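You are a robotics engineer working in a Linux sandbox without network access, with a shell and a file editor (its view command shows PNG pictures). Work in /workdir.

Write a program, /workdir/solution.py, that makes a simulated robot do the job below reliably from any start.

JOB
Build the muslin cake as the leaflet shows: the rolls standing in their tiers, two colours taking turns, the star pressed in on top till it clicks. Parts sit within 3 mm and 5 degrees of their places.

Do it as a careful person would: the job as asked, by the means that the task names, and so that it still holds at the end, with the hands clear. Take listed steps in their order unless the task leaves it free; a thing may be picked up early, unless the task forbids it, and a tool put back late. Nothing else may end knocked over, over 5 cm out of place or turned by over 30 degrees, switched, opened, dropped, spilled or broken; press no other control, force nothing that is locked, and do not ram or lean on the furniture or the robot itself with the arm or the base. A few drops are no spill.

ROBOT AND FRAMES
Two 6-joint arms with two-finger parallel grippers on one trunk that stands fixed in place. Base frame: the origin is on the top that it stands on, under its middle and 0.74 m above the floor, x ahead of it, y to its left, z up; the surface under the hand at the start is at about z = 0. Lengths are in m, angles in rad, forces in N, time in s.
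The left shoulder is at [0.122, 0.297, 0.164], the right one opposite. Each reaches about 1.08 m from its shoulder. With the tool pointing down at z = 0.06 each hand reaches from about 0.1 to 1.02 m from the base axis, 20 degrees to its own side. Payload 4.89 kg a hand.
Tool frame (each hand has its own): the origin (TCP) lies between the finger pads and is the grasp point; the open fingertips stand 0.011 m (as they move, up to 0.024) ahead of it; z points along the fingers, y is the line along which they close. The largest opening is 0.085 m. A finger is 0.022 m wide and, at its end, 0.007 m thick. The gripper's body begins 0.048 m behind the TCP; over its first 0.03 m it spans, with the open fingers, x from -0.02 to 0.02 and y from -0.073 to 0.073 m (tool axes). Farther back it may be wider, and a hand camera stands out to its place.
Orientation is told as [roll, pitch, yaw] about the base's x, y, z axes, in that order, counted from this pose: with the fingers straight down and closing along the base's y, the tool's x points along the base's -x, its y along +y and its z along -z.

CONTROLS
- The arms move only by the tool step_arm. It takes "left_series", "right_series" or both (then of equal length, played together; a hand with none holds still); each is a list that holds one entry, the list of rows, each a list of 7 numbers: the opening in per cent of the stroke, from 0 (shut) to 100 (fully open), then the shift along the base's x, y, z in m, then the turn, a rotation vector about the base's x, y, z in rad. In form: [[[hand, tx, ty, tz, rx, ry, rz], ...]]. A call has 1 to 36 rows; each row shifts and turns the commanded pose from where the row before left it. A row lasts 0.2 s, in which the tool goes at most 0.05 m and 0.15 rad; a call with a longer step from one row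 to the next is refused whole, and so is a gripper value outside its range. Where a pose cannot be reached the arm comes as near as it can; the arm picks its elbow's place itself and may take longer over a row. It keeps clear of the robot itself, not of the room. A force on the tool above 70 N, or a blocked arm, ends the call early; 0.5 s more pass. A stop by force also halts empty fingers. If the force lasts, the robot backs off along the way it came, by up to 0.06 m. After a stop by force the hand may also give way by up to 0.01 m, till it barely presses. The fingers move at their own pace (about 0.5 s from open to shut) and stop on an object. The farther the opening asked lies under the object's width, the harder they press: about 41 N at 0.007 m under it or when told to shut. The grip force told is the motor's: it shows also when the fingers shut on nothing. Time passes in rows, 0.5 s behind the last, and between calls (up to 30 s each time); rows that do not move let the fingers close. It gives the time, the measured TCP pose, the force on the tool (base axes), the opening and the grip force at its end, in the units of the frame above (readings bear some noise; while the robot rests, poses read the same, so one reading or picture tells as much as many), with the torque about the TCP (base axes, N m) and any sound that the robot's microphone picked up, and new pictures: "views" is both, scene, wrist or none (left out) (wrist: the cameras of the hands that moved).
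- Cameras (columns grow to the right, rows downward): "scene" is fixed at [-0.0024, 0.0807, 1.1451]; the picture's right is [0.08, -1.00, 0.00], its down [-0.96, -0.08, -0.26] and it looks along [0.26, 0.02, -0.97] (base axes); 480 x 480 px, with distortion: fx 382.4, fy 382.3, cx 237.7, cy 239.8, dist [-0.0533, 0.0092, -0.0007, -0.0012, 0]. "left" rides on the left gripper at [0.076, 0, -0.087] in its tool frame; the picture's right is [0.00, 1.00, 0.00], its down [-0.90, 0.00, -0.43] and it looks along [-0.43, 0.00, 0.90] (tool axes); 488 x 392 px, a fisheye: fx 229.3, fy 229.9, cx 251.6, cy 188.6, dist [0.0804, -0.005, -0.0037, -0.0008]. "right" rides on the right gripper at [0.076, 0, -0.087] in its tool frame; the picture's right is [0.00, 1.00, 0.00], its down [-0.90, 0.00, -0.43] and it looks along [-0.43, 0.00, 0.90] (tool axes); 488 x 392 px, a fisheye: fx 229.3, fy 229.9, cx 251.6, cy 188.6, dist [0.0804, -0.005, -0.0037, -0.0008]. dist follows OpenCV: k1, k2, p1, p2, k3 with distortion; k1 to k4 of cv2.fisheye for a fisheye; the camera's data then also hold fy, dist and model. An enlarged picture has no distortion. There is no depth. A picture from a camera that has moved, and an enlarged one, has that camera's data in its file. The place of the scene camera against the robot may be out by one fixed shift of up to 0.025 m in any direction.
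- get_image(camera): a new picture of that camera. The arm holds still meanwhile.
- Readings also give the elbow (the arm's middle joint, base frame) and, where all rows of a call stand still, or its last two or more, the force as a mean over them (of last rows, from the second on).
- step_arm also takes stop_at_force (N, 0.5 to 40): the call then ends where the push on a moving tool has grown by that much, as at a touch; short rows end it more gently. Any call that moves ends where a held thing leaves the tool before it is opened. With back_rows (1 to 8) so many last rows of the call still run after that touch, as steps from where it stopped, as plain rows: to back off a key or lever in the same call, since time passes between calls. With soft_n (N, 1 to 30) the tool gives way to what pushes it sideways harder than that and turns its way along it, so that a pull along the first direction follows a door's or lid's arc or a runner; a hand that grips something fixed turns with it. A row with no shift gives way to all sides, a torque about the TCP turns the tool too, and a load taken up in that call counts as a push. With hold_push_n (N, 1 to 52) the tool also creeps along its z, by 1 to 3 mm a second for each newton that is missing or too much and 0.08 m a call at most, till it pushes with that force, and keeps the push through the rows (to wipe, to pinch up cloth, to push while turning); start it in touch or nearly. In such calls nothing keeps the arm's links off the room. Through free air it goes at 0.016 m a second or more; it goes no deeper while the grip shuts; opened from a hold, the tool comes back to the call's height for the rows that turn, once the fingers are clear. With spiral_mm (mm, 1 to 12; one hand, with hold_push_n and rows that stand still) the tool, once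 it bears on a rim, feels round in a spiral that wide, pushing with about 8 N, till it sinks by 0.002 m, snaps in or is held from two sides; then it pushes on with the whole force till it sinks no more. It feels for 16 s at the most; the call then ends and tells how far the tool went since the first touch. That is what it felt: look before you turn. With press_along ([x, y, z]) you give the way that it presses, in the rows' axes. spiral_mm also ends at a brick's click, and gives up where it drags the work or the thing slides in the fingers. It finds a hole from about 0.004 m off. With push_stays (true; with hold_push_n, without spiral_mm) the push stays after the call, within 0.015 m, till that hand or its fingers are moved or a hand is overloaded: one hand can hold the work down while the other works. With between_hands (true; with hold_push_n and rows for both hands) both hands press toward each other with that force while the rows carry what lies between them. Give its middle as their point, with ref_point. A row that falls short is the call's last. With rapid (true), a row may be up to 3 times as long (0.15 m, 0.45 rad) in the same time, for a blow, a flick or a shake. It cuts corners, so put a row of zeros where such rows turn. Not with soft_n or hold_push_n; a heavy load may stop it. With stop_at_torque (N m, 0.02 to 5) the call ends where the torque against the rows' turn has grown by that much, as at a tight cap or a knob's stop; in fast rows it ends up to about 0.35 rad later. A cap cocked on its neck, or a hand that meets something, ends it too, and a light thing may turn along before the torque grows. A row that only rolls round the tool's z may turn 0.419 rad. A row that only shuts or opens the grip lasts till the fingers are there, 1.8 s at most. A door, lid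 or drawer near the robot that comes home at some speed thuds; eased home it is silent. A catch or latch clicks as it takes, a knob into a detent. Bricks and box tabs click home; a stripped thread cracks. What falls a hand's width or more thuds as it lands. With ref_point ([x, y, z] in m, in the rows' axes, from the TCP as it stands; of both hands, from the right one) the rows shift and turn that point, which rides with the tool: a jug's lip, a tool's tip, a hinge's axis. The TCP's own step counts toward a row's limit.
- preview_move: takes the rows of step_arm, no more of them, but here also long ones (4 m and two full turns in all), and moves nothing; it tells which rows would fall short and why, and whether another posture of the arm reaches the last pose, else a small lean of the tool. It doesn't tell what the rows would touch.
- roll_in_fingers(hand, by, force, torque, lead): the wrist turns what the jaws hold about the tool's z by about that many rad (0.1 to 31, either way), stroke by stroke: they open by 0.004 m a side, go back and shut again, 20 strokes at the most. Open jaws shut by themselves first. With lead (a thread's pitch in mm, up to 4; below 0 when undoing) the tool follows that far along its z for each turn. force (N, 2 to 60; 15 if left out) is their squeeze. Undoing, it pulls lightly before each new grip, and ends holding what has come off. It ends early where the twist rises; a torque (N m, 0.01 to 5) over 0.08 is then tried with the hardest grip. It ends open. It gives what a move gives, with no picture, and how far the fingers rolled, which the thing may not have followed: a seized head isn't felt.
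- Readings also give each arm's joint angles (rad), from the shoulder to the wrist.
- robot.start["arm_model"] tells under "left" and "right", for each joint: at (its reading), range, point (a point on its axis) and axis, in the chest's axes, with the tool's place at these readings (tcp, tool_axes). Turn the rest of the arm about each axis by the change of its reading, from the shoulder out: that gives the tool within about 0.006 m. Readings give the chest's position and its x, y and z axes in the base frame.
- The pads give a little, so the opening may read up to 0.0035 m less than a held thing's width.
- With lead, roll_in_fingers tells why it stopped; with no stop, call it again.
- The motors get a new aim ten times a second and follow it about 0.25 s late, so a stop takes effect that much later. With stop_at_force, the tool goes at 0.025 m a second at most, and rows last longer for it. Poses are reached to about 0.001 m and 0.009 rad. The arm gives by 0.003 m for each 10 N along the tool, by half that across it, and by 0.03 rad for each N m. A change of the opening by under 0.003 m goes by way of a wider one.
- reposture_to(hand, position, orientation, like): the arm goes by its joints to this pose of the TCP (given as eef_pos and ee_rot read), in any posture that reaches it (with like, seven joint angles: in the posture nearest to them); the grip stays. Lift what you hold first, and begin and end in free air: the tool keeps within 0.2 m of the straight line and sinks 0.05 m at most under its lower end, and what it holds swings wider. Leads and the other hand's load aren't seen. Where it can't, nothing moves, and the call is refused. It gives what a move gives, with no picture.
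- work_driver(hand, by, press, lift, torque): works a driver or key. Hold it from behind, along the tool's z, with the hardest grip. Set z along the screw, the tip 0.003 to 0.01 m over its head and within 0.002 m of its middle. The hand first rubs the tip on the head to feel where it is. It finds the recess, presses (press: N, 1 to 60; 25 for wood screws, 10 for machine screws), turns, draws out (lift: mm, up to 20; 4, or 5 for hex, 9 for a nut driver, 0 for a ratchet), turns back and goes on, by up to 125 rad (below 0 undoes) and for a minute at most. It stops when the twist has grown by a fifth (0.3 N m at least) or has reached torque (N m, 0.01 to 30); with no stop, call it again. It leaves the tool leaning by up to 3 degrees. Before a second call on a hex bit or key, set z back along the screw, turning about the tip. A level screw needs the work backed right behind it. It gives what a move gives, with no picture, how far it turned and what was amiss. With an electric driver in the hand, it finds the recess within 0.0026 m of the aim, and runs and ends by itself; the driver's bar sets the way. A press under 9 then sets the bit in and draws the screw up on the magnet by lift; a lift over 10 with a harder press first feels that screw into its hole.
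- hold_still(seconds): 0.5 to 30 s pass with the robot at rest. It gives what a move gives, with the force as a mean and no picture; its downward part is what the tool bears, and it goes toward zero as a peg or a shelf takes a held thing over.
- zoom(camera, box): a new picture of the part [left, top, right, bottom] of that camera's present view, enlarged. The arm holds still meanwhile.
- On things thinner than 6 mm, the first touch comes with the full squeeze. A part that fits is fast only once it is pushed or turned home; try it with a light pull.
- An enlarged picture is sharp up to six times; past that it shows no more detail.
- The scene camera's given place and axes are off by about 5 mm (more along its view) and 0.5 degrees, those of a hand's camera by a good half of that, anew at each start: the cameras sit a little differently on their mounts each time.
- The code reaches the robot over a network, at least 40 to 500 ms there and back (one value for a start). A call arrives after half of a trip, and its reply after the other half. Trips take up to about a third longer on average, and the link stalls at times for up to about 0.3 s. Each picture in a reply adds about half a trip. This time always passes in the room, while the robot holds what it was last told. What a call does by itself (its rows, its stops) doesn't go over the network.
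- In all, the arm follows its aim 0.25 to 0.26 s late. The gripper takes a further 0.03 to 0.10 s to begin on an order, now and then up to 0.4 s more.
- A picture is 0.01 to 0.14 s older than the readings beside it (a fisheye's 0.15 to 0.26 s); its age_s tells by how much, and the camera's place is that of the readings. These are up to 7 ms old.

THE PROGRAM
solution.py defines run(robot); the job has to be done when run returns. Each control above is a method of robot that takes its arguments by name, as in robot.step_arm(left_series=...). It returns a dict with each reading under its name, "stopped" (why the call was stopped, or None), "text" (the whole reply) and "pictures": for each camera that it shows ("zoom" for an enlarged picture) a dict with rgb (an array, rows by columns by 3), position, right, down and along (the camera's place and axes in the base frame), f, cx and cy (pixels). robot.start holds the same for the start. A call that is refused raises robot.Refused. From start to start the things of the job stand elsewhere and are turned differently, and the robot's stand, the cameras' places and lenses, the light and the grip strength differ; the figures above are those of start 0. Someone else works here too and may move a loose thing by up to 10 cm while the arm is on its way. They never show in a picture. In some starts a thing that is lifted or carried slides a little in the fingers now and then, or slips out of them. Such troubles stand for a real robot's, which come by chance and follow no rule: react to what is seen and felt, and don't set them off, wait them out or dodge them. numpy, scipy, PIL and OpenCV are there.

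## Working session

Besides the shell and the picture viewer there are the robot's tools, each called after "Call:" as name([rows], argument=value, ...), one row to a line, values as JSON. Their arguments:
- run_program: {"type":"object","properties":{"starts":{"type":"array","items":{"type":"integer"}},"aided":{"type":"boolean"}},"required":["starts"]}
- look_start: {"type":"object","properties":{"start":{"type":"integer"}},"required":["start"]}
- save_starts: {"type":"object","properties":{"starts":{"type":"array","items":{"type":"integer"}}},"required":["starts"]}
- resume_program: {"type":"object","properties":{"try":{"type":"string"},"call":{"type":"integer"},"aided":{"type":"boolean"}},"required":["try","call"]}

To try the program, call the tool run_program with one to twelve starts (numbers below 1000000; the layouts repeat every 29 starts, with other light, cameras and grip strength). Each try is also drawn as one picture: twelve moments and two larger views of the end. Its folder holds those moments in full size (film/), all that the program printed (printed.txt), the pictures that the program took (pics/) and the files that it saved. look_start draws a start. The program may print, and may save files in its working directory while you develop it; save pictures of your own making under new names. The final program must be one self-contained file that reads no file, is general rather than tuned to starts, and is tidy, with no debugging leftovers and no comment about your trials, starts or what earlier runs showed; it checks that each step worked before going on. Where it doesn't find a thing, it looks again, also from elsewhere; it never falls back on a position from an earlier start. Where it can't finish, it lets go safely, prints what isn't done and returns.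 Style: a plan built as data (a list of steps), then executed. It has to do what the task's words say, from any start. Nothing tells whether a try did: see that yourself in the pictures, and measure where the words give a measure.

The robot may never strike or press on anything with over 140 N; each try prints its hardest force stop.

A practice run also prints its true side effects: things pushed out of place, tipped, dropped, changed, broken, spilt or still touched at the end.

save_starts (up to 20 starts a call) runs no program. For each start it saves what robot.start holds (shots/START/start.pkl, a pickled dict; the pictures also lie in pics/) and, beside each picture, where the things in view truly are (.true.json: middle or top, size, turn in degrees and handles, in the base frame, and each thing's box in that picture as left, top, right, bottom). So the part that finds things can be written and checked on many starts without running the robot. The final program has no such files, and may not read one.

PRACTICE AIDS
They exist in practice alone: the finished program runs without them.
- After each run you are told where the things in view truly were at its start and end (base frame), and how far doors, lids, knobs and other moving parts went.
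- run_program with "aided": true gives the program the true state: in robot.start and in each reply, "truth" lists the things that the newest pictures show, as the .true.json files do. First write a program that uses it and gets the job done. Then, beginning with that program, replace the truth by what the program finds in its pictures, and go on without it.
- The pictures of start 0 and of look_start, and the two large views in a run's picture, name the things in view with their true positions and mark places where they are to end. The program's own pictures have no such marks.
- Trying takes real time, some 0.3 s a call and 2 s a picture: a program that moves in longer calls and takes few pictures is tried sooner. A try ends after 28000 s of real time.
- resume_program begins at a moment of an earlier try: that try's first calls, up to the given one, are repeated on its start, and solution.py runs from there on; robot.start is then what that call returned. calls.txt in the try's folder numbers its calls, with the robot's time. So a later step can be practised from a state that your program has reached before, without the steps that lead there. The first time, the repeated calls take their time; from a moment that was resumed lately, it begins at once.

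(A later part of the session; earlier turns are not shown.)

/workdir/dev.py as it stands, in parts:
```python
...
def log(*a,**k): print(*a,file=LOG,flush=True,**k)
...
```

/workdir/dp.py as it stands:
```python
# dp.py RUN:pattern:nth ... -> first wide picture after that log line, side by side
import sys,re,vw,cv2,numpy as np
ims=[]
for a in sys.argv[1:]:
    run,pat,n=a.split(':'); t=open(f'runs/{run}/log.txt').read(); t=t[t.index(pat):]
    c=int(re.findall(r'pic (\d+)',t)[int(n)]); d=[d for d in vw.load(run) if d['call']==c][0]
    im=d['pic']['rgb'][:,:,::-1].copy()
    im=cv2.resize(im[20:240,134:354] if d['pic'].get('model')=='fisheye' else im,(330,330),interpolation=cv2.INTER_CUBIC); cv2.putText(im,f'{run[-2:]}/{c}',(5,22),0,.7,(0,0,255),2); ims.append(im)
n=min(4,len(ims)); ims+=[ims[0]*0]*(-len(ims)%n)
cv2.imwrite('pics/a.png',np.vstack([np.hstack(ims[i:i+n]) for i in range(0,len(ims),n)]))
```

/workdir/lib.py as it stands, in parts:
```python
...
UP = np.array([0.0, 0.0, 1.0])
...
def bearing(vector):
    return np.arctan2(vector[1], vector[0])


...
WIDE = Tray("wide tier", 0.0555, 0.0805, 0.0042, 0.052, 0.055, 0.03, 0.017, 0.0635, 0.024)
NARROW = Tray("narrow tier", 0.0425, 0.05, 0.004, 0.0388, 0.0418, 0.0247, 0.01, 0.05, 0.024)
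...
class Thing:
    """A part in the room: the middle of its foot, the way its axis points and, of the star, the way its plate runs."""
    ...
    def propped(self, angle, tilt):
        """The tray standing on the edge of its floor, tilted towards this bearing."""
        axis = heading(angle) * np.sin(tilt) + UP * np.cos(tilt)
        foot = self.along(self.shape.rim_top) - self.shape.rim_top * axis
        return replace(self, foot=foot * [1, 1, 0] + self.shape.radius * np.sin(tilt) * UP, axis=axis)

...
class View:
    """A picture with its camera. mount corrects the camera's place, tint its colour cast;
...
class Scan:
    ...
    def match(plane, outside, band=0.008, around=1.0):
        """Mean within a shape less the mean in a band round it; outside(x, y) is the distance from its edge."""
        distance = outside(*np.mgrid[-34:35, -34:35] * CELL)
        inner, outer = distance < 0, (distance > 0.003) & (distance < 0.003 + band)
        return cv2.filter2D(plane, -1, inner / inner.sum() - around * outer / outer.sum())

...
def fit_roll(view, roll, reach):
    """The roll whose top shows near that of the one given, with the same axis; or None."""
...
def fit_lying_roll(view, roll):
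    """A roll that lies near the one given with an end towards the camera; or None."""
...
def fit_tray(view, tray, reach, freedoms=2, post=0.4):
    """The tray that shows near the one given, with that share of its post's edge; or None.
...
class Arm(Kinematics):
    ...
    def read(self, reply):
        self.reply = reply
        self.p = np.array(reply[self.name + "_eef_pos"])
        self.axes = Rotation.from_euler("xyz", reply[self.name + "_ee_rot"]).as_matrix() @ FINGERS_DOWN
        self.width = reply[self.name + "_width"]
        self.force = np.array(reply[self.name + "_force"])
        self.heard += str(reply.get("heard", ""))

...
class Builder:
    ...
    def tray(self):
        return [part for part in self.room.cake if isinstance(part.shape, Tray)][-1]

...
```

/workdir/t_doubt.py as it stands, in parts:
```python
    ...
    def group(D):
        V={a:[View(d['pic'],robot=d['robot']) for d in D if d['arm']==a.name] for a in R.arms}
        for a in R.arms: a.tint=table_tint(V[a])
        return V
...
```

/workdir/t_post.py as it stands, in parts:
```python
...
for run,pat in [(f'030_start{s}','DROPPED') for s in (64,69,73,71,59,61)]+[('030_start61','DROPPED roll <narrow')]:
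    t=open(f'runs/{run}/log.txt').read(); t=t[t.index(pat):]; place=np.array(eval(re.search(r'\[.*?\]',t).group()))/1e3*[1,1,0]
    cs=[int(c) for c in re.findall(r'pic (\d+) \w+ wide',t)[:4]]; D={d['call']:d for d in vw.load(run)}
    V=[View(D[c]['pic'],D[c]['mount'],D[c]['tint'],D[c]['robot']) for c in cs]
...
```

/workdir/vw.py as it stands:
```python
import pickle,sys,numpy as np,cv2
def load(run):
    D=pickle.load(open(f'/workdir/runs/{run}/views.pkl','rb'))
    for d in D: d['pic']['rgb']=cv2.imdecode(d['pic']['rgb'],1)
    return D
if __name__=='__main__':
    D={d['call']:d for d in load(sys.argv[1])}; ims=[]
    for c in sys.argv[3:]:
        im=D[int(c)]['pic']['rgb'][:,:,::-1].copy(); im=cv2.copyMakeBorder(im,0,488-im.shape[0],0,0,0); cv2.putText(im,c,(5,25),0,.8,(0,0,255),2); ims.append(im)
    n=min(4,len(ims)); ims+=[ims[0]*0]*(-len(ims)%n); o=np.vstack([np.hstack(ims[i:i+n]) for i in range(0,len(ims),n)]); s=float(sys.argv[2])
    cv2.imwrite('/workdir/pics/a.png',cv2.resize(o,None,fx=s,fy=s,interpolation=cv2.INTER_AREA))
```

```bash
cd /workdir
cat > q.sh <<'E'
#!/bin/sh
# q.sh RUN PATTERN N : compact log after a pattern
awk -v p="$2" 'index($0,p){f=1} f' runs/$1/log.txt | grep -v ' mv \| pic \|preview\|fit_tray .*-> None\|fit_lying_roll.*-> None\|fit_roll.*-> None' | sed 's/ [0-9.]*s *$//' | cut -c1-${4:-190} | head -$3
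E
chmod +x q.sh; for s in 64 73; do echo == $s; ./q.sh 031_start$s DROPPED 9; done; echo == 69; ./q.sh 031_start69 "DROPPED stand" 30;  echo == 59; ./q.sh 031_start59 "DROPPED roll <narrow" 22; for s in 61 71; do echo == $s; grep -n "DROPPED stand" runs/031_start$s/log.txt | tail -1; done
```

```text
== 64
!! DROPPED roll <wide tier [185.6, 214.1, 109.6] ax[-0.1, 0.0] s1.40>
!! SETBACK ('dropped on roll', array([0.18555406, 0.21413004, 0.10959958]))
  fit_tray <wide tier [174.2, 219.5, 33.6] ax[31.2, -15.0] s0.53> -> <wide tier [172.9, 214.7, 30.1] ax[29.8, -13.4] s0.45>
  fit_loose_tray <wide tier [190.6, 211.6, 0.0] ax[0.0, 0.0] s0.53> -> None
  fit_loose_tray <wide tier [190.0, 212.5, 0.0] ax[0.0, 0.0] s0.60> -> None
  fit_tray <wide tier [186.0, 206.2, 26.6] ax[17.1, -21.5] s0.32> -> <wide tier [182.5, 219.1, 32.2] ax[18.2, -22.3] s0.49>
  fit_tray <wide tier [181.6, 211.8, 39.8] ax[25.6, -32.1] s0.32> -> <wide tier [184.5, 216.7, 46.8] ax[30.0, -28.6] s0.53>
  fit_loose_tray <wide tier [195.0, 195.0, 0.0] ax[0.0, 0.0] s0.32> -> None
  choose -> None
== 73
!! DROPPED roll <wide tier [322.2, -159.3, 119.8] ax[0.4, 0.2] s1.03>
!! SETBACK ('dropped on roll', array([ 0.3221779 , -0.15929191,  0.11979899]))
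  fit_loose_tray <wide tier [314.7, -184.3, 0.0] ax[0.0, 0.0] s0.65> -> None
  fit_tray <wide tier [315.7, -195.5, 26.6] ax[17.1, -21.5] s0.31> -> <wide tier [304.2, -181.6, 36.6] ax[22.8, -15.3] s0.50>
  fit_tray <wide tier [311.7, -200.6, 26.6] ax[24.7, -11.9] s0.31> -> <wide tier [303.0, -181.6, 34.6] ax[23.7, -14.8] s0.53>
  fit_tray <wide tier [308.3, -198.9, 33.6] ax[31.2, -15.0] s0.31> -> <wide tier [310.1, -184.4, 40.9] ax[29.6, -17.8] s0.54>
  fit_tray <wide tier [302.7, -196.2, 45.1] ax[42.0, -20.2] s0.31> -> <wide tier [304.5, -182.1, 45.0] ax[35.7, -20.0] s0.70>
  fit_loose_tray <wide tier [324.7, -206.8, 0.0] ax[0.0, 0.0] s0.31> -> None
  fit_tray <wide tier [333.6, -192.0, 19.0] ax[12.2, -15.4] s0.33> -> <wide tier [311.4, -183.1, 33.6] ax[17.7, -14.3] s0.52>
== 69
!! DROPPED stand <star [423.0, 366.7, 79.1] ax[0.1, -0.1] s0.91>
!! SETBACK ('dropped on stand', array([0.42302791, 0.36673085, 0.07909945]))
  fit_star <star [370.5, 309.2, 0.0] ax[0.0, 0.0] s0.56> -> None
  fit_star <star [317.0, 309.2, 10.1] ax[57.2, 0.0] s0.56> -> <star [321.7, 329.9, 11.4] ax[51.9, -24.0] s0.89>
  fit_star <star [422.7, 317.7, 10.1] ax[-56.1, -11.0] s0.89> -> <star [422.6, 317.5, 10.5] ax[-56.2, -10.7] s0.91>
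  choose -> (<yellow face cloth [300.0, 272.5, 0.0] ax[-0.0, -0.0] s0.83>, M(20.0,left,park[181.7, -843.7, 420.0],P([300.0, 272.5, 59.0],0.00,0.00),None))
  fit_roll <yellow face cloth [300.0, 272.5, 0.0] ax[-0.0, -0.0] s0.83> -> <yellow face cloth [298.8, 272.5, 0.0] ax[-0.0, -0.0] s0.90>
  choose -> (<blue muslin [357.5, 387.5, 0.0] ax[0.0, 0.0] s0.82>, M(20.0,left,park[181.7, -843.7, 420.0],P([357.5, 387.5, 72.6],0.00,0.00),None))
  fit_roll <blue muslin [357.5, 387.5, 0.0] ax[0.0, 0.0] s0.82> -> <blue muslin [356.3, 388.4, 0.0] ax[0.0, 0.0] s0.85>
  choose -> (<star [422.6, 317.5, 10.5] ax[-56.2, -10.7] s0.91>, M(-13.1,right,park[181.7, 843.7, 420.0],P([362.2, 306.0, 25.5],-2.95,0.00),None))
  fit_star <star [422.6, 317.5, 10.5] ax[-56.2, -10.7] s0.91> -> <star [422.1, 317.8, 10.5] ax[-56.2, -10.6] s0.86>
!! SETBACK ('the star slipped out of the fingers', array([0.41983486, 0.31758196, 0.06182108]))
  fit_star <star [377.3, 305.1, 0.0] ax[0.0, 0.0] s0.56> -> None
  fit_star <star [323.8, 305.1, 10.1] ax[57.2, 0.0] s0.56> -> <star [323.7, 314.7, 11.3] ax[55.9, -12.1] s0.89>
  fit_star <star [424.9, 325.0, 10.1] ax[-52.3, -23.1] s0.89> -> <star [424.8, 324.5, 10.6] ax[-52.6, -22.4] s0.91>
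  choose -> (<star [424.8, 324.5, 10.6] ax[-52.6, -22.4] s0.91>, M(-13.1,left,park[181.7, -843.7, 420.0],P([368.2, 300.4, 25.5],-2.74,0.00),None))
  fit_star <star [424.8, 324.5, 10.6] ax[-52.6, -22.4] s0.91> -> <star [424.7, 324.6, 10.6] ax[-52.6, -22.5] s0.86>
  choose -> (<star [502.9, 220.3, 6.6] ax[-45.8, 34.4] s0.91>, M(-5.5,right,park[300.0, 286.0, 550.0],P([447.9, 261.6, 25.5],2.50,0.80),None))
  fit_star <star [502.9, 220.3, 6.6] ax[-45.8, 34.4] s0.91> -> <star [503.2, 220.9, 6.6] ax[-45.8, 34.4] s0.86>
  choose -> (<star [320.0, -147.5, 0.0] ax[-0.0, 0.0] s0.91>, M(10.0,right,park[181.7, 843.7, 420.0],P([320.0, -147.5, 65.2],0.40,0.00),(1.57, 0.0)))
  fit_star <star [320.0, -147.5, 0.0] ax[-0.0, 0.0] s0.91> -> None
!! SETBACK ('the star is not where it was', array([ 0.32  , -0.1475,  0.0536]))
  fit_star <star [295.0, -110.0, 0.0] ax[0.0, 0.0] s0.68> -> None
  fit_star <star [241.5, -110.0, 10.1] ax[57.2, 0.0] s0.68> -> <star [247.3, -81.6, 11.9] ax[49.4, -28.8] s0.88>
  fit_star <star [315.1, -157.5, 10.1] ax[-23.1, 52.3] s0.88> -> <star [315.0, -157.2, 11.0] ax[-23.1, 52.3] s0.89>
  choose -> (<green face cloth [217.5, -157.5, 0.0] ax[0.0, 0.0] s0.74>, M(20.0,left,park[181.7, -843.7, 420.0],P([217.5, -157.5, 59.0],0.00,0.00),None))
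  fit_roll <green face cloth [217.5, -157.5, 0.0] ax[0.0, 0.0] s0.74> -> <green face cloth [215.6, -157.4, 0.0] ax[0.0, 0.0] s0.90>
  choose -> (<green face cloth [265.0, -215.0, 0.0] ax[0.0, 0.0] s0.75>, M(20.0,left,park[181.7, -843.7, 420.0],P([265.0, -215.0, 59.0],0.00,0.00),None))
  fit_roll <green face cloth [265.0, -215.0, 0.0] ax[0.0, 0.0] s0.75> -> <green face cloth [269.3, -221.6, 0.0] ax[0.0, 0.0] s0.90>
  choose -> (<green face cloth [200.0, -167.5, 0.0] ax[0.0, 0.0] s0.75>, M(20.0,left,park[181.7, -843.7, 420.0],P([200.0, -167.5, 59.0],0.00,0.00),None))
== 59
!! DROPPED roll <narrow tier [284.7, 329.8, 123.1] ax[-0.0, 0.2] s1.36>
!! SETBACK ('dropped on roll', array([0.28472838, 0.32981037, 0.12310041]))
  fit_tray <narrow tier [272.3, 324.1, 34.6] ax[-29.1, 36.4] s0.50> -> <narrow tier [270.1, 326.6, 34.7] ax[-31.7, 35.7] s0.88>
  fit_loose_tray <narrow tier [259.7, 339.8, 0.0] ax[0.0, 0.0] s0.50> -> <narrow tier [270.1, 326.6, 34.7] ax[-31.7, 35.7] s0.88>
  choose -> (<narrow tier [270.1, 326.6, 34.7] ax[-31.7, 35.7] s0.88>, M(8.2,right,park[300.0, 286.1, 550.0],P([249.7, 349.6, 68.1],2.30,0.00),None))
!! SETBACK ('the narrow tier is not where it was', array([0.25629511, 0.34217775, 0.04848404]))
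  fit_tray <narrow tier [263.1, 335.5, 25.7] ax[-21.6, 27.1] s0.57> -> <narrow tier [267.6, 331.0, 29.5] ax[-27.8, 30.1] s0.49>
  fit_tray <narrow tier [267.3, 340.7, 25.7] ax[-31.2, 15.0] s0.57> -> <narrow tier [268.8, 332.1, 28.8] ax[-29.2, 28.7] s0.46>
  fit_tray <narrow tier [264.8, 333.3, 30.5] ax[-25.6, 32.1] s0.57> -> <narrow tier [268.3, 330.9, 31.4] ax[-28.8, 30.0] s0.47>
  fit_loose_tray <narrow tier [253.8, 347.2, 0.0] ax[0.0, 0.0] s0.57> -> None
  fit_tray <narrow tier [247.4, 343.2, 20.4] ax[-17.1, 21.5] s0.31> -> <narrow tier [267.7, 331.2, 30.8] ax[-28.2, 29.7] s0.46>
  fit_loose_tray <narrow tier [240.0, 352.5, 0.0] ax[0.0, 0.0] s0.31> -> None
  choose -> None
  stray -> <narrow tier [278.9, 312.6, 34.7] ax[-31.7, 35.7] s0.88>
!! SETBACK ('no wood narrow tier is in sight and reach',)
  choose -> (<narrow tier [278.9, 312.6, 34.7] ax[-31.7, 35.7] s0.88>, M(-27.3,left,park[181.7, -843.6, 420.0],P([258.4, 335.6, 68.1],2.30,0.00),None))
!! SETBACK ('the narrow tier is not where it was', array([0.2650196 , 0.32814714, 0.04848404]))
  fit_tray <narrow tier [271.1, 326.8, 30.5] ax[-25.6, 32.1] s0.55> -> <narrow tier [267.9, 328.4, 33.0] ax[-27.9, 32.8] s0.46>
  fit_tray <narrow tier [272.5, 324.9, 34.6] ax[-29.1, 36.4] s0.55> -> <narrow tier [269.8, 326.9, 35.3] ax[-31.8, 35.7] s0.87>
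  fit_loose_tray <narrow tier [260.0, 340.6, 0.0] ax[0.0, 0.0] s0.55> -> <narrow tier [269.8, 326.9, 35.3] ax[-31.8, 35.7] s0.87>
  fit_tray <narrow tier [265.2, 330.8, 25.7] ax[-21.6, 27.1] s0.87> -> <narrow tier [267.9, 331.2, 31.1] ax[-28.1, 29.7] s0.45>
  fit_tray <narrow tier [268.4, 326.8, 34.6] ax[-29.1, 36.4] s0.87> -> <narrow tier [270.3, 327.5, 34.5] ax[-31.7, 35.8] s0.90>
== 61
1475:!! DROPPED stand <star [442.0, 412.9, 116.7] ax[-0.2, 0.0] s0.91>
== 71
1021:!! DROPPED stand <star [466.6, 419.6, 92.2] ax[0.1, 0.2] s0.90>
```

```bash
cd /workdir && for s in 61 71; do echo == $s; n=$(grep -n "DROPPED stand" runs/031_start$s/log.txt | tail -1 | cut -d: -f1); p=$(sed -n ${n}p runs/031_start$s/log.txt | cut -c1-30); ./q.sh 031_start$s "$p" 14 150; echo "$p" > /tmp/p$s; done; python3 dp.py "031_start61:$(cat /tmp/p61 | cut -c4-):0" "031_start61:$(cat /tmp/p61| cut -c4-):2" "031_start71:$(cat /tmp/p71| cut -c4-):0" "031_start71:$(cat /tmp/p71| cut -c4-):2" "031_start59:DROPPED board:3" "031_start59:DROPPED board:7" 031_start64:DROPPED:0 031_start73:DROPPED:0; grep -A26 "fit_star <star .502.9" runs/031_start69/log.txt | cut -c1-170
```

```text
== 61
!! DROPPED stand <star [442.0, 412.9, 116.7] ax[-0.2, 0.0] s0.91>
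!! SETBACK ('dropped on stand', array([0.44196115, 0.41292729, 0.1166989 ]))
  fit_star <star [444.5, 412.9, 0.0] ax[0.0, 0.0] s0.70> -> None
  fit_star <star [391.0, 412.9, 10.1] ax[57.2, 0.0] s0.70> -> None
  fit_star <star [440.0, 410.0, 0.0] ax[0.0, 0.0] s0.54> -> None
  fit_star <star [440.0, -1127.5, 0.0] ax[0.0, 0.0] s0.44> -> None
  fit_star <star [386.5, 410.0, 10.1] ax[57.2, 0.0] s0.54> -> None
  fit_star <star [386.5, -1127.5, 10.1] ax[57.2, 0.0] s0.44> -> None
  choose -> None
  stray -> <star [387.2, -1131.3, 10.1] ax[57.2, 0.0] s0.44>
  fit_star <star [440.0, 410.0, 0.0] ax[0.0, 0.0] s0.54> -> None
  fit_star <star [385.7, -1212.3, 0.0] ax[0.0, 0.0] s0.28> -> None
  fit_star <star [378.2, -1239.8, 0.0] ax[0.0, 0.0] s0.23> -> None
  fit_star <star [440.7, -1129.8, 0.0] ax[0.0, 0.0] s0.27> -> None
== 71
!! DROPPED stand <star [466.6, 419.6, 92.2] ax[0.1, 0.2] s0.90>
!! SETBACK ('dropped on stand', array([0.46657753, 0.41956326, 0.09220082]))
  fit_star <star [469.1, 419.6, 0.0] ax[0.0, 0.0] s0.70> -> None
  fit_star <star [415.6, 419.6, 10.1] ax[57.2, 0.0] s0.70> -> None
  fit_star <star [467.5, 420.0, 0.0] ax[0.0, 0.0] s0.54> -> None
  fit_star <star [440.0, -1127.5, 0.0] ax[0.0, 0.0] s0.48> -> None
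  fit_star <star [414.0, 420.0, 10.1] ax[57.2, 0.0] s0.54> -> None
  fit_star <star [386.5, -1127.5, 10.1] ax[57.2, 0.0] s0.48> -> None
  choose -> None
  stray -> None
!! SETBACK ('no gold star is in sight and reach',)
  fit_star <star [470.0, 422.5, 0.0] ax[0.0, 0.0] s0.40> -> None
  fit_star <star [440.0, -1122.5, 0.0] ax[0.0, 0.0] s0.29> -> None
  fit_star <star [416.5, 422.5, 10.1] ax[57.2, 0.0] s0.40> -> None
  fit_star <star [502.9, 220.3, 6.6] ax[-45.8, 34.4] s0.91> -> <star [503.2, 220.9, 6.6] ax[-45.8, 34.4] s0.86> 0.6s 
    mv 951 r 3 P([435.5, 271.8, 41.1],2.50,0.80) err [-0.8, -1.3, 0.8] [-2, 3, 2] F [0.3, -0.1, -1.1] w 61.7    
    mv 952 r 1 P([436.1, 273.1, 41.1],2.50,0.80) err [0.5, -1.3, 0.7] [-2, 3, 2] F [-0.1, -0.2, -0.4] w 61.7    
    mv 953 r 1 P([435.3, 273.1, 41.1],2.50,0.80) err [-0.2, -1.6, -0.5] [-4, 3, 1] F [-0.1, 0.7, 0.1] w 61.7    
    mv 954 r 7 P([448.2, 263.5, 25.5],2.50,0.80) err [-0.3, -1.7, 0.3] [-2, 3, 2] F [0.6, 1.1, 0.7] w 61.7  stop_at_force   
    mv 955 r 1 P([448.2, 263.5, 25.5],2.50,0.80) err [0.6, -2.1, 0.4] [-2, 3, 2] F [-0.4, -0.7, -0.1] w 48.3    
    mv 956 r 3 P([448.2, 263.5, 37.5],2.50,0.80) err [0.2, -2.0, 0.2] [-2, 3, 2] F [-0.3, 0.3, 0.0] w 48.3 G41   
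    mv 957 r 4 P([420.5, 283.0, 71.2],2.50,0.80) err [0.4, -1.2, -0.3] [-3, 4, 1] F [-0.7, 0.1, -0.7] w 48.3 G41   
    mv 960 r 42 P([327.6, -165.3, 97.8],8.26,-0.77) err [0.7, -1.6, 0.4] [-1, -6, -2] F [0.5, 1.0, -0.1] w 48.3 G40   
    mv 961 r 12 P([327.6, -165.3, 47.8],1.97,-0.77) err [-0.2, -0.8, 20.1] [0, -5, -2] F [0.5, 0.0, 1.2] w 48.3 G41 stop_at_force stopped in row 9 (right hand): F  
    mv 962 r 1 P([327.4, -166.1, 67.9],1.97,-0.77) err [0.7, -0.5, -0.1] [0, 4, 0] F [0.0, 0.1, 1.1] w 52.9    
    mv 963 r 7 P([333.6, -180.7, 84.2],1.97,-0.77) err [0.1, -0.6, -0.7] [0, 4, 0] F [0.8, 0.8, 0.2] w 52.9  stop_at_force   
    mv 964 r 3 P([340.7, -197.3, 102.9],1.97,-0.77) err [0.4, -1.3, -0.6] [0, 2, -1] F [0.5, -0.7, 0.6] w 52.9    
    mv 966 l 23 P([181.7, 843.7, 420.0],1.60,0.00) err [-0.6, -0.3, -0.5] [4, -2, 4] F [0.5, -0.9, -0.1] w 53.4    
  choose -> (<star [320.0, -147.5, 0.0] ax[-0.0, 0.0] s0.91>, M(10.0,right,park[181.7, 843.7, 420.0],P([320.0, -147.5, 65.2],0.40,0.00),(1.57, 0.0))) 0.3s 
    mv 969 r 16 P([320.0, -147.5, 133.2],0.40,0.00) err [0.1, -0.8, -0.2] [-1, 0, -2] F [0.4, 0.9, -0.2] w 24.3    
    pic 970 right zoom
  fit_star <star [320.0, -147.5, 0.0] ax[-0.0, 0.0] s0.91> -> None 0.5s 
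!! SETBACK ('the star is not where it was', array([ 0.32  , -0.1475,  0.0536]))
    mv 971 r 1 P([320.0, -147.5, 133.2],0.40,0.00) err [0.2, -0.8, -0.4] [0, 0, 0] F [-0.6, -0.1, 0.3] w 28.7    
    mv 972 r 14 P([320.0, -147.5, 193.2],0.40,0.00) err [-0.5, -0.8, -1.0] [0, 0, 0] F [-0.1, -0.3, -0.2] w 28.7  stop_at_force   
    mv 974 r 8 P([355.5, -127.0, 259.3],0.52,0.20) err [0.4, -1.5, -0.9] [2, 6, -3] F [-0.3, -0.1, -0.2] w 28.7    
    pic 975 right wide
    mv 977 r 21 P([357.4, -147.5, 259.8],3.14,-0.10) err [-0.1, -0.4, -0.7] [-5, -2, 1] F [-0.4, -0.3, -0.4] w 28.7    
    pic 978 right wide
    mv 980 r 36 P([320.0, -110.1, 259.8],-1.57,-0.10) err [-0.3, -0.0, -0.9] [2, -7, -2] F [-0.1, 0.0, 0.3] w 28.7    
    pic 981 right wide
```

View /workdir/pics/a.png

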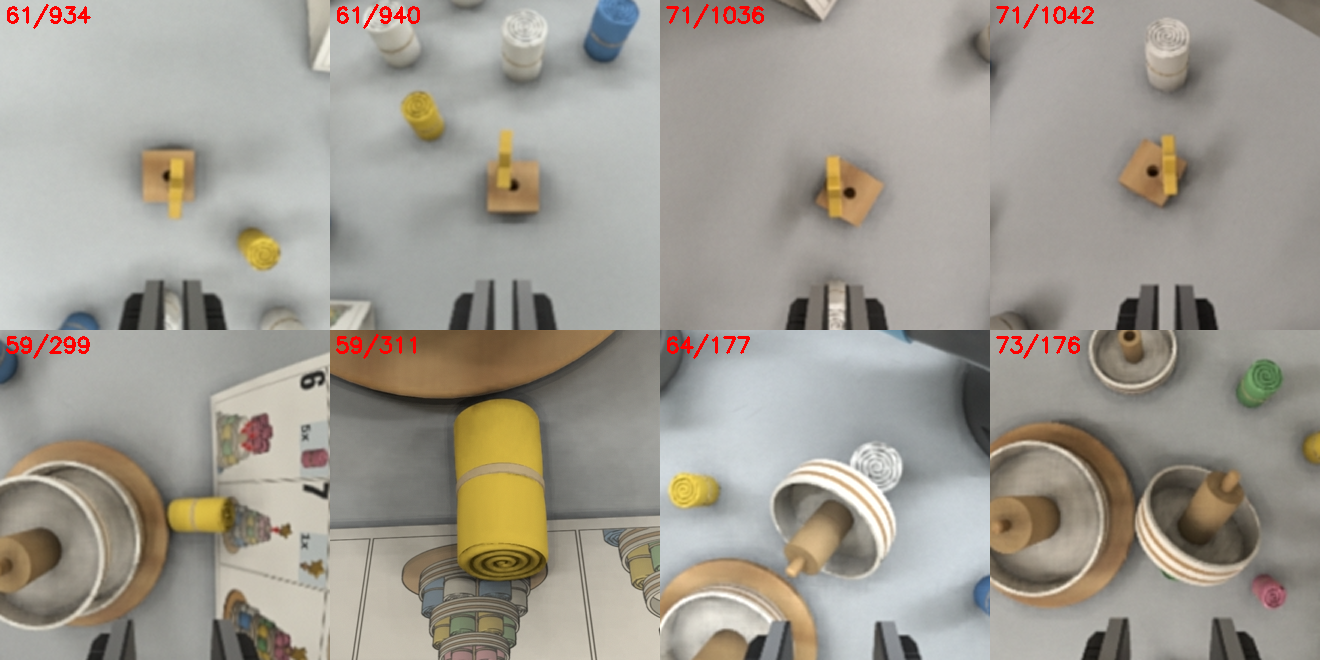

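```bash
cd /workdir && grep -B9 "star slipped" runs/031_start69/log.txt | cut -c1-170; ./q.sh 031_start69 "DROPPED stand" 100 175 | grep "choose\|SETB" | tail -17
```

```text
  choose -> (<star [422.6, 317.5, 10.5] ax[-56.2, -10.7] s0.91>, M(-13.1,right,park[181.7, 843.7, 420.0],P([362.2, 306.0, 25.5],-2.95,0.00),None)) 0.9s 
    mv 889 r 54 P([362.2, 306.0, 64.7],-2.95,0.00) err [-1.5, -0.0, -1.2] [-3, 4, 0] F [-0.2, -0.4, 0.9] w 61.6    
    pic 890 right zoom
  fit_star <star [422.6, 317.5, 10.5] ax[-56.2, -10.7] s0.91> -> <star [422.1, 317.8, 10.5] ax[-56.2, -10.6] s0.86> 0.7s 
    mv 891 r 3 P([361.7, 306.3, 38.7],-2.95,0.00) err [-2.0, -0.2, -1.4] [-3, 4, 0] F [-0.3, 0.5, 0.0] w 61.6    
    mv 892 r 1 P([363.5, 306.5, 38.7],-2.95,0.00) err [-1.9, -0.4, -1.2] [-3, 4, 0] F [0.5, -0.8, -0.3] w 61.6    
    mv 893 r 5 P([363.5, 306.5, 25.5],-2.95,0.00) err [-0.9, -0.2, -1.8] [-3, 4, 0] F [-1.0, -0.4, -0.4] w 61.6  stop_at_force   
    mv 894 r 1 P([363.5, 306.5, 25.5],-2.95,0.00) err [-1.0, -0.2, -1.6] [-3, 4, 0] F [0.2, -0.1, -0.5] w 48.9    
    mv 895 r 3 P([363.5, 306.5, 37.5],-2.95,0.00) err [-1.3, -0.6, -1.5] [-3, 4, 0] F [-0.4, 0.5, -0.2] w 48.9 G41   
!! SETBACK ('the star slipped out of the fingers', array([0.41983486, 0.31758196, 0.06182108]))
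  choose -> (<green face cloth [265.0, -215.0, 0.0] ax[0.0, 0.0] s0.75>, M(20.0,left,park[181.7, -843.7, 420.0],P([265.0, -215.0, 59.0],0.00,0.00),None))
  choose -> (<green face cloth [200.0, -167.5, 0.0] ax[0.0, 0.0] s0.75>, M(20.0,left,park[181.7, -843.7, 420.0],P([200.0, -167.5, 59.0],0.00,0.00),None))
  choose -> (<green face cloth [260.0, -227.5, 0.0] ax[0.0, -0.0] s0.75>, M(20.0,left,park[181.7, -843.7, 420.0],P([260.0, -227.5, 59.0],0.00,0.00),None))
  choose -> (<green face cloth [200.0, -167.5, 0.0] ax[0.0, -0.0] s0.75>, M(20.0,left,park[181.7, -843.7, 420.0],P([200.0, -167.5, 59.0],0.00,0.00),None))
!! SETBACK ('no gold star can be brought to the cake',)
  choose -> (<green face cloth [260.0, -227.5, 0.0] ax[-0.0, 0.0] s0.75>, M(20.0,left,park[181.7, -843.7, 420.0],P([260.0, -227.5, 59.0],0.00,0.00),None))
  choose -> (<green face cloth [200.0, -167.5, 0.0] ax[-0.0, 0.0] s0.75>, M(20.0,left,park[181.7, -843.7, 420.0],P([200.0, -167.5, 59.0],0.00,0.00),None))
  choose -> (<green face cloth [260.0, -227.5, 0.0] ax[-0.0, 0.0] s0.75>, M(20.0,left,park[181.7, -843.7, 420.0],P([260.0, -227.5, 59.0],0.00,0.00),None))
  choose -> (<green face cloth [200.0, -167.5, 0.0] ax[-0.0, 0.0] s0.75>, M(20.0,left,park[181.7, -843.7, 420.0],P([200.0, -167.5, 59.0],0.00,0.00),None))
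  choose -> (<green face cloth [260.0, -227.5, 0.0] ax[0.0, 0.0] s0.75>, M(20.0,left,park[181.7, -843.7, 420.0],P([260.0, -227.5, 59.0],0.00,0.00),None))
!! SETBACK ('no gold star can be brought to the cake',)
  choose -> (<green face cloth [200.0, -167.5, 0.0] ax[0.0, -0.0] s0.75>, M(20.0,left,park[181.7, -843.7, 420.0],P([200.0, -167.5, 59.0],0.00,0.00),None))
  choose -> (<green face cloth [260.0, -227.5, 0.0] ax[0.0, 0.0] s0.75>, M(20.0,left,park[181.7, -843.7, 420.0],P([260.0, -227.5, 59.0],0.00,0.00),None))
  choose -> (<green face cloth [200.0, -167.5, 0.0] ax[-0.0, -0.0] s0.75>, M(20.0,left,park[181.7, -843.7, 420.0],P([200.0, -167.5, 59.0],0.00,0.00),None))
  choose -> (<green face cloth [260.0, -227.5, 0.0] ax[-0.0, 0.0] s0.75>, M(20.0,left,park[181.7, -843.7, 420.0],P([260.0, -227.5, 59.0],0.00,0.00),None))
  choose -> (<green face cloth [200.0, -167.5, 0.0] ax[-0.0, -0.0] s0.75>, M(20.0,left,park[181.7, -843.7, 420.0],P([200.0, -167.5, 59.0],0.00,0.00),None))
!! SETBACK ('no gold star can be brought to the cake',)
```

```bash
cd /workdir && cat > t_prop.py <<'E'
import vw,time,re,sys
from lib import *
def fit(view,tray):
    found = fit_tray(view, tray, 0.02); n=0
    for tilt, angle in itertools.product((0.25, 0.5, 0.7, 0.9), np.arange(12) * np.pi / 6):
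        if found and found.score > 0.7: break
        p = fit_tray(view, tray.propped(angle, tilt), 0.026, freedoms=5, post=0.0); n+=1
        for _ in range(3):
            p = p and fit_tray(view, p, 0.004, freedoms=5, post=0.0)
        if p and not p.upright and (not found or p.score>found.score): found=p
    return found,n
for run,pat in [('031_start64','DROPPED'),('031_start73','DROPPED'),('031_start59','DROPPED roll <narrow')]:
    t=open(f'runs/{run}/log.txt').read(); t=t[t.index(pat):]; D={d['call']:d for d in vw.load(run)}; L=t.split('\n'); k=0
    for l in L:
        m=re.search(r'pic (\d+)',l)
        if m: c=int(m.group(1))
        m=re.match(r'  fit_loose_tray <(\w+) tier (\[.*?\]).*?-> (.*)',l)
        if m and k<5:
            k+=1; d=D[c]; v=View(d['pic'],d['mount'],d['tint'],d['robot']); t0=time.time()
            f,n=fit(v,Thing(WIDE if m.group(1)=='wide' else NARROW,'wood',np.array(eval(m.group(2)))/1e3,UP))
            print(run,c,m.group(2),f and (np.round(f.middle*1e3,1).tolist(),round(np.degrees(np.arccos(f.axis[2]))),round(np.degrees(bearing(f.axis))),round(float(f.score),2)),n,round(time.time()-t0,1))
E
python3 t_prop.py
```

```text
031_start64 189 [190.6, 211.6, 0.0] None 48 13.2
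031_start64 264 [190.0, 212.5, 0.0] ([195.6, 208.5, 60.8], 32, -59, 0.47) 48 13.9
031_start64 267 [195.0, 195.0, 0.0] ([196.0, 203.5, 69.5], 31, -55, 0.51) 48 13.3
031_start64 347 [190.0, 212.5, 0.0] None 48 15.4
031_start64 350 [207.5, 205.0, 0.0] ([196.1, 204.7, 69.8], 30, -50, 0.49) 48 17.0
031_start73 191 [314.7, -184.3, 0.0] ([330.1, -195.6, 71.1], 44, -30, 0.64) 48 18.0
031_start73 194 [324.7, -206.8, 0.0] ([330.9, -195.6, 67.5], 46, -29, 0.7) 48 17.5
031_start73 279 [340.0, -200.0, 0.0] ([331.2, -196.9, 73.8], 37, -31, 0.57) 48 16.7
031_start73 282 [315.0, -185.0, 0.0] ([328.6, -195.2, 71.5], 45, -29, 0.63) 48 16.9
031_start73 400 [312.5, -185.0, 0.0] None 48 12.7
031_start59 808 [259.7, 339.8, 0.0] None 48 12.0
031_start59 836 [253.8, 347.2, 0.0] ([255.8, 344.3, 46.6], 46, 135, 0.49) 48 15.2
031_start59 916 [240.0, 352.5, 0.0] None 48 14.4
031_start59 992 [260.0, 340.6, 0.0] None 48 13.7
031_start59 1052 [255.9, 342.5, 0.0] ([256.5, 343.1, 48.4], 56, 132, 0.9) 41 12.4
```

```bash
cd /workdir && python3 vw.py 031_start64 0.6 189 264 && cp pics/a.png /tmp/1.png && python3 vw.py 031_start73 0.6 191 194 && cp pics/a.png /tmp/2.png && python3 vw.py 031_start59 0.6 808 992 && python3 -c "
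import cv2,numpy as np
cv2.imwrite('pics/a.png',np.hstack([cv2.imread(f) for f in ('/tmp/1.png','/tmp/2.png','pics/a.png')])[:,:1760])"
```

```text
(no output)
```

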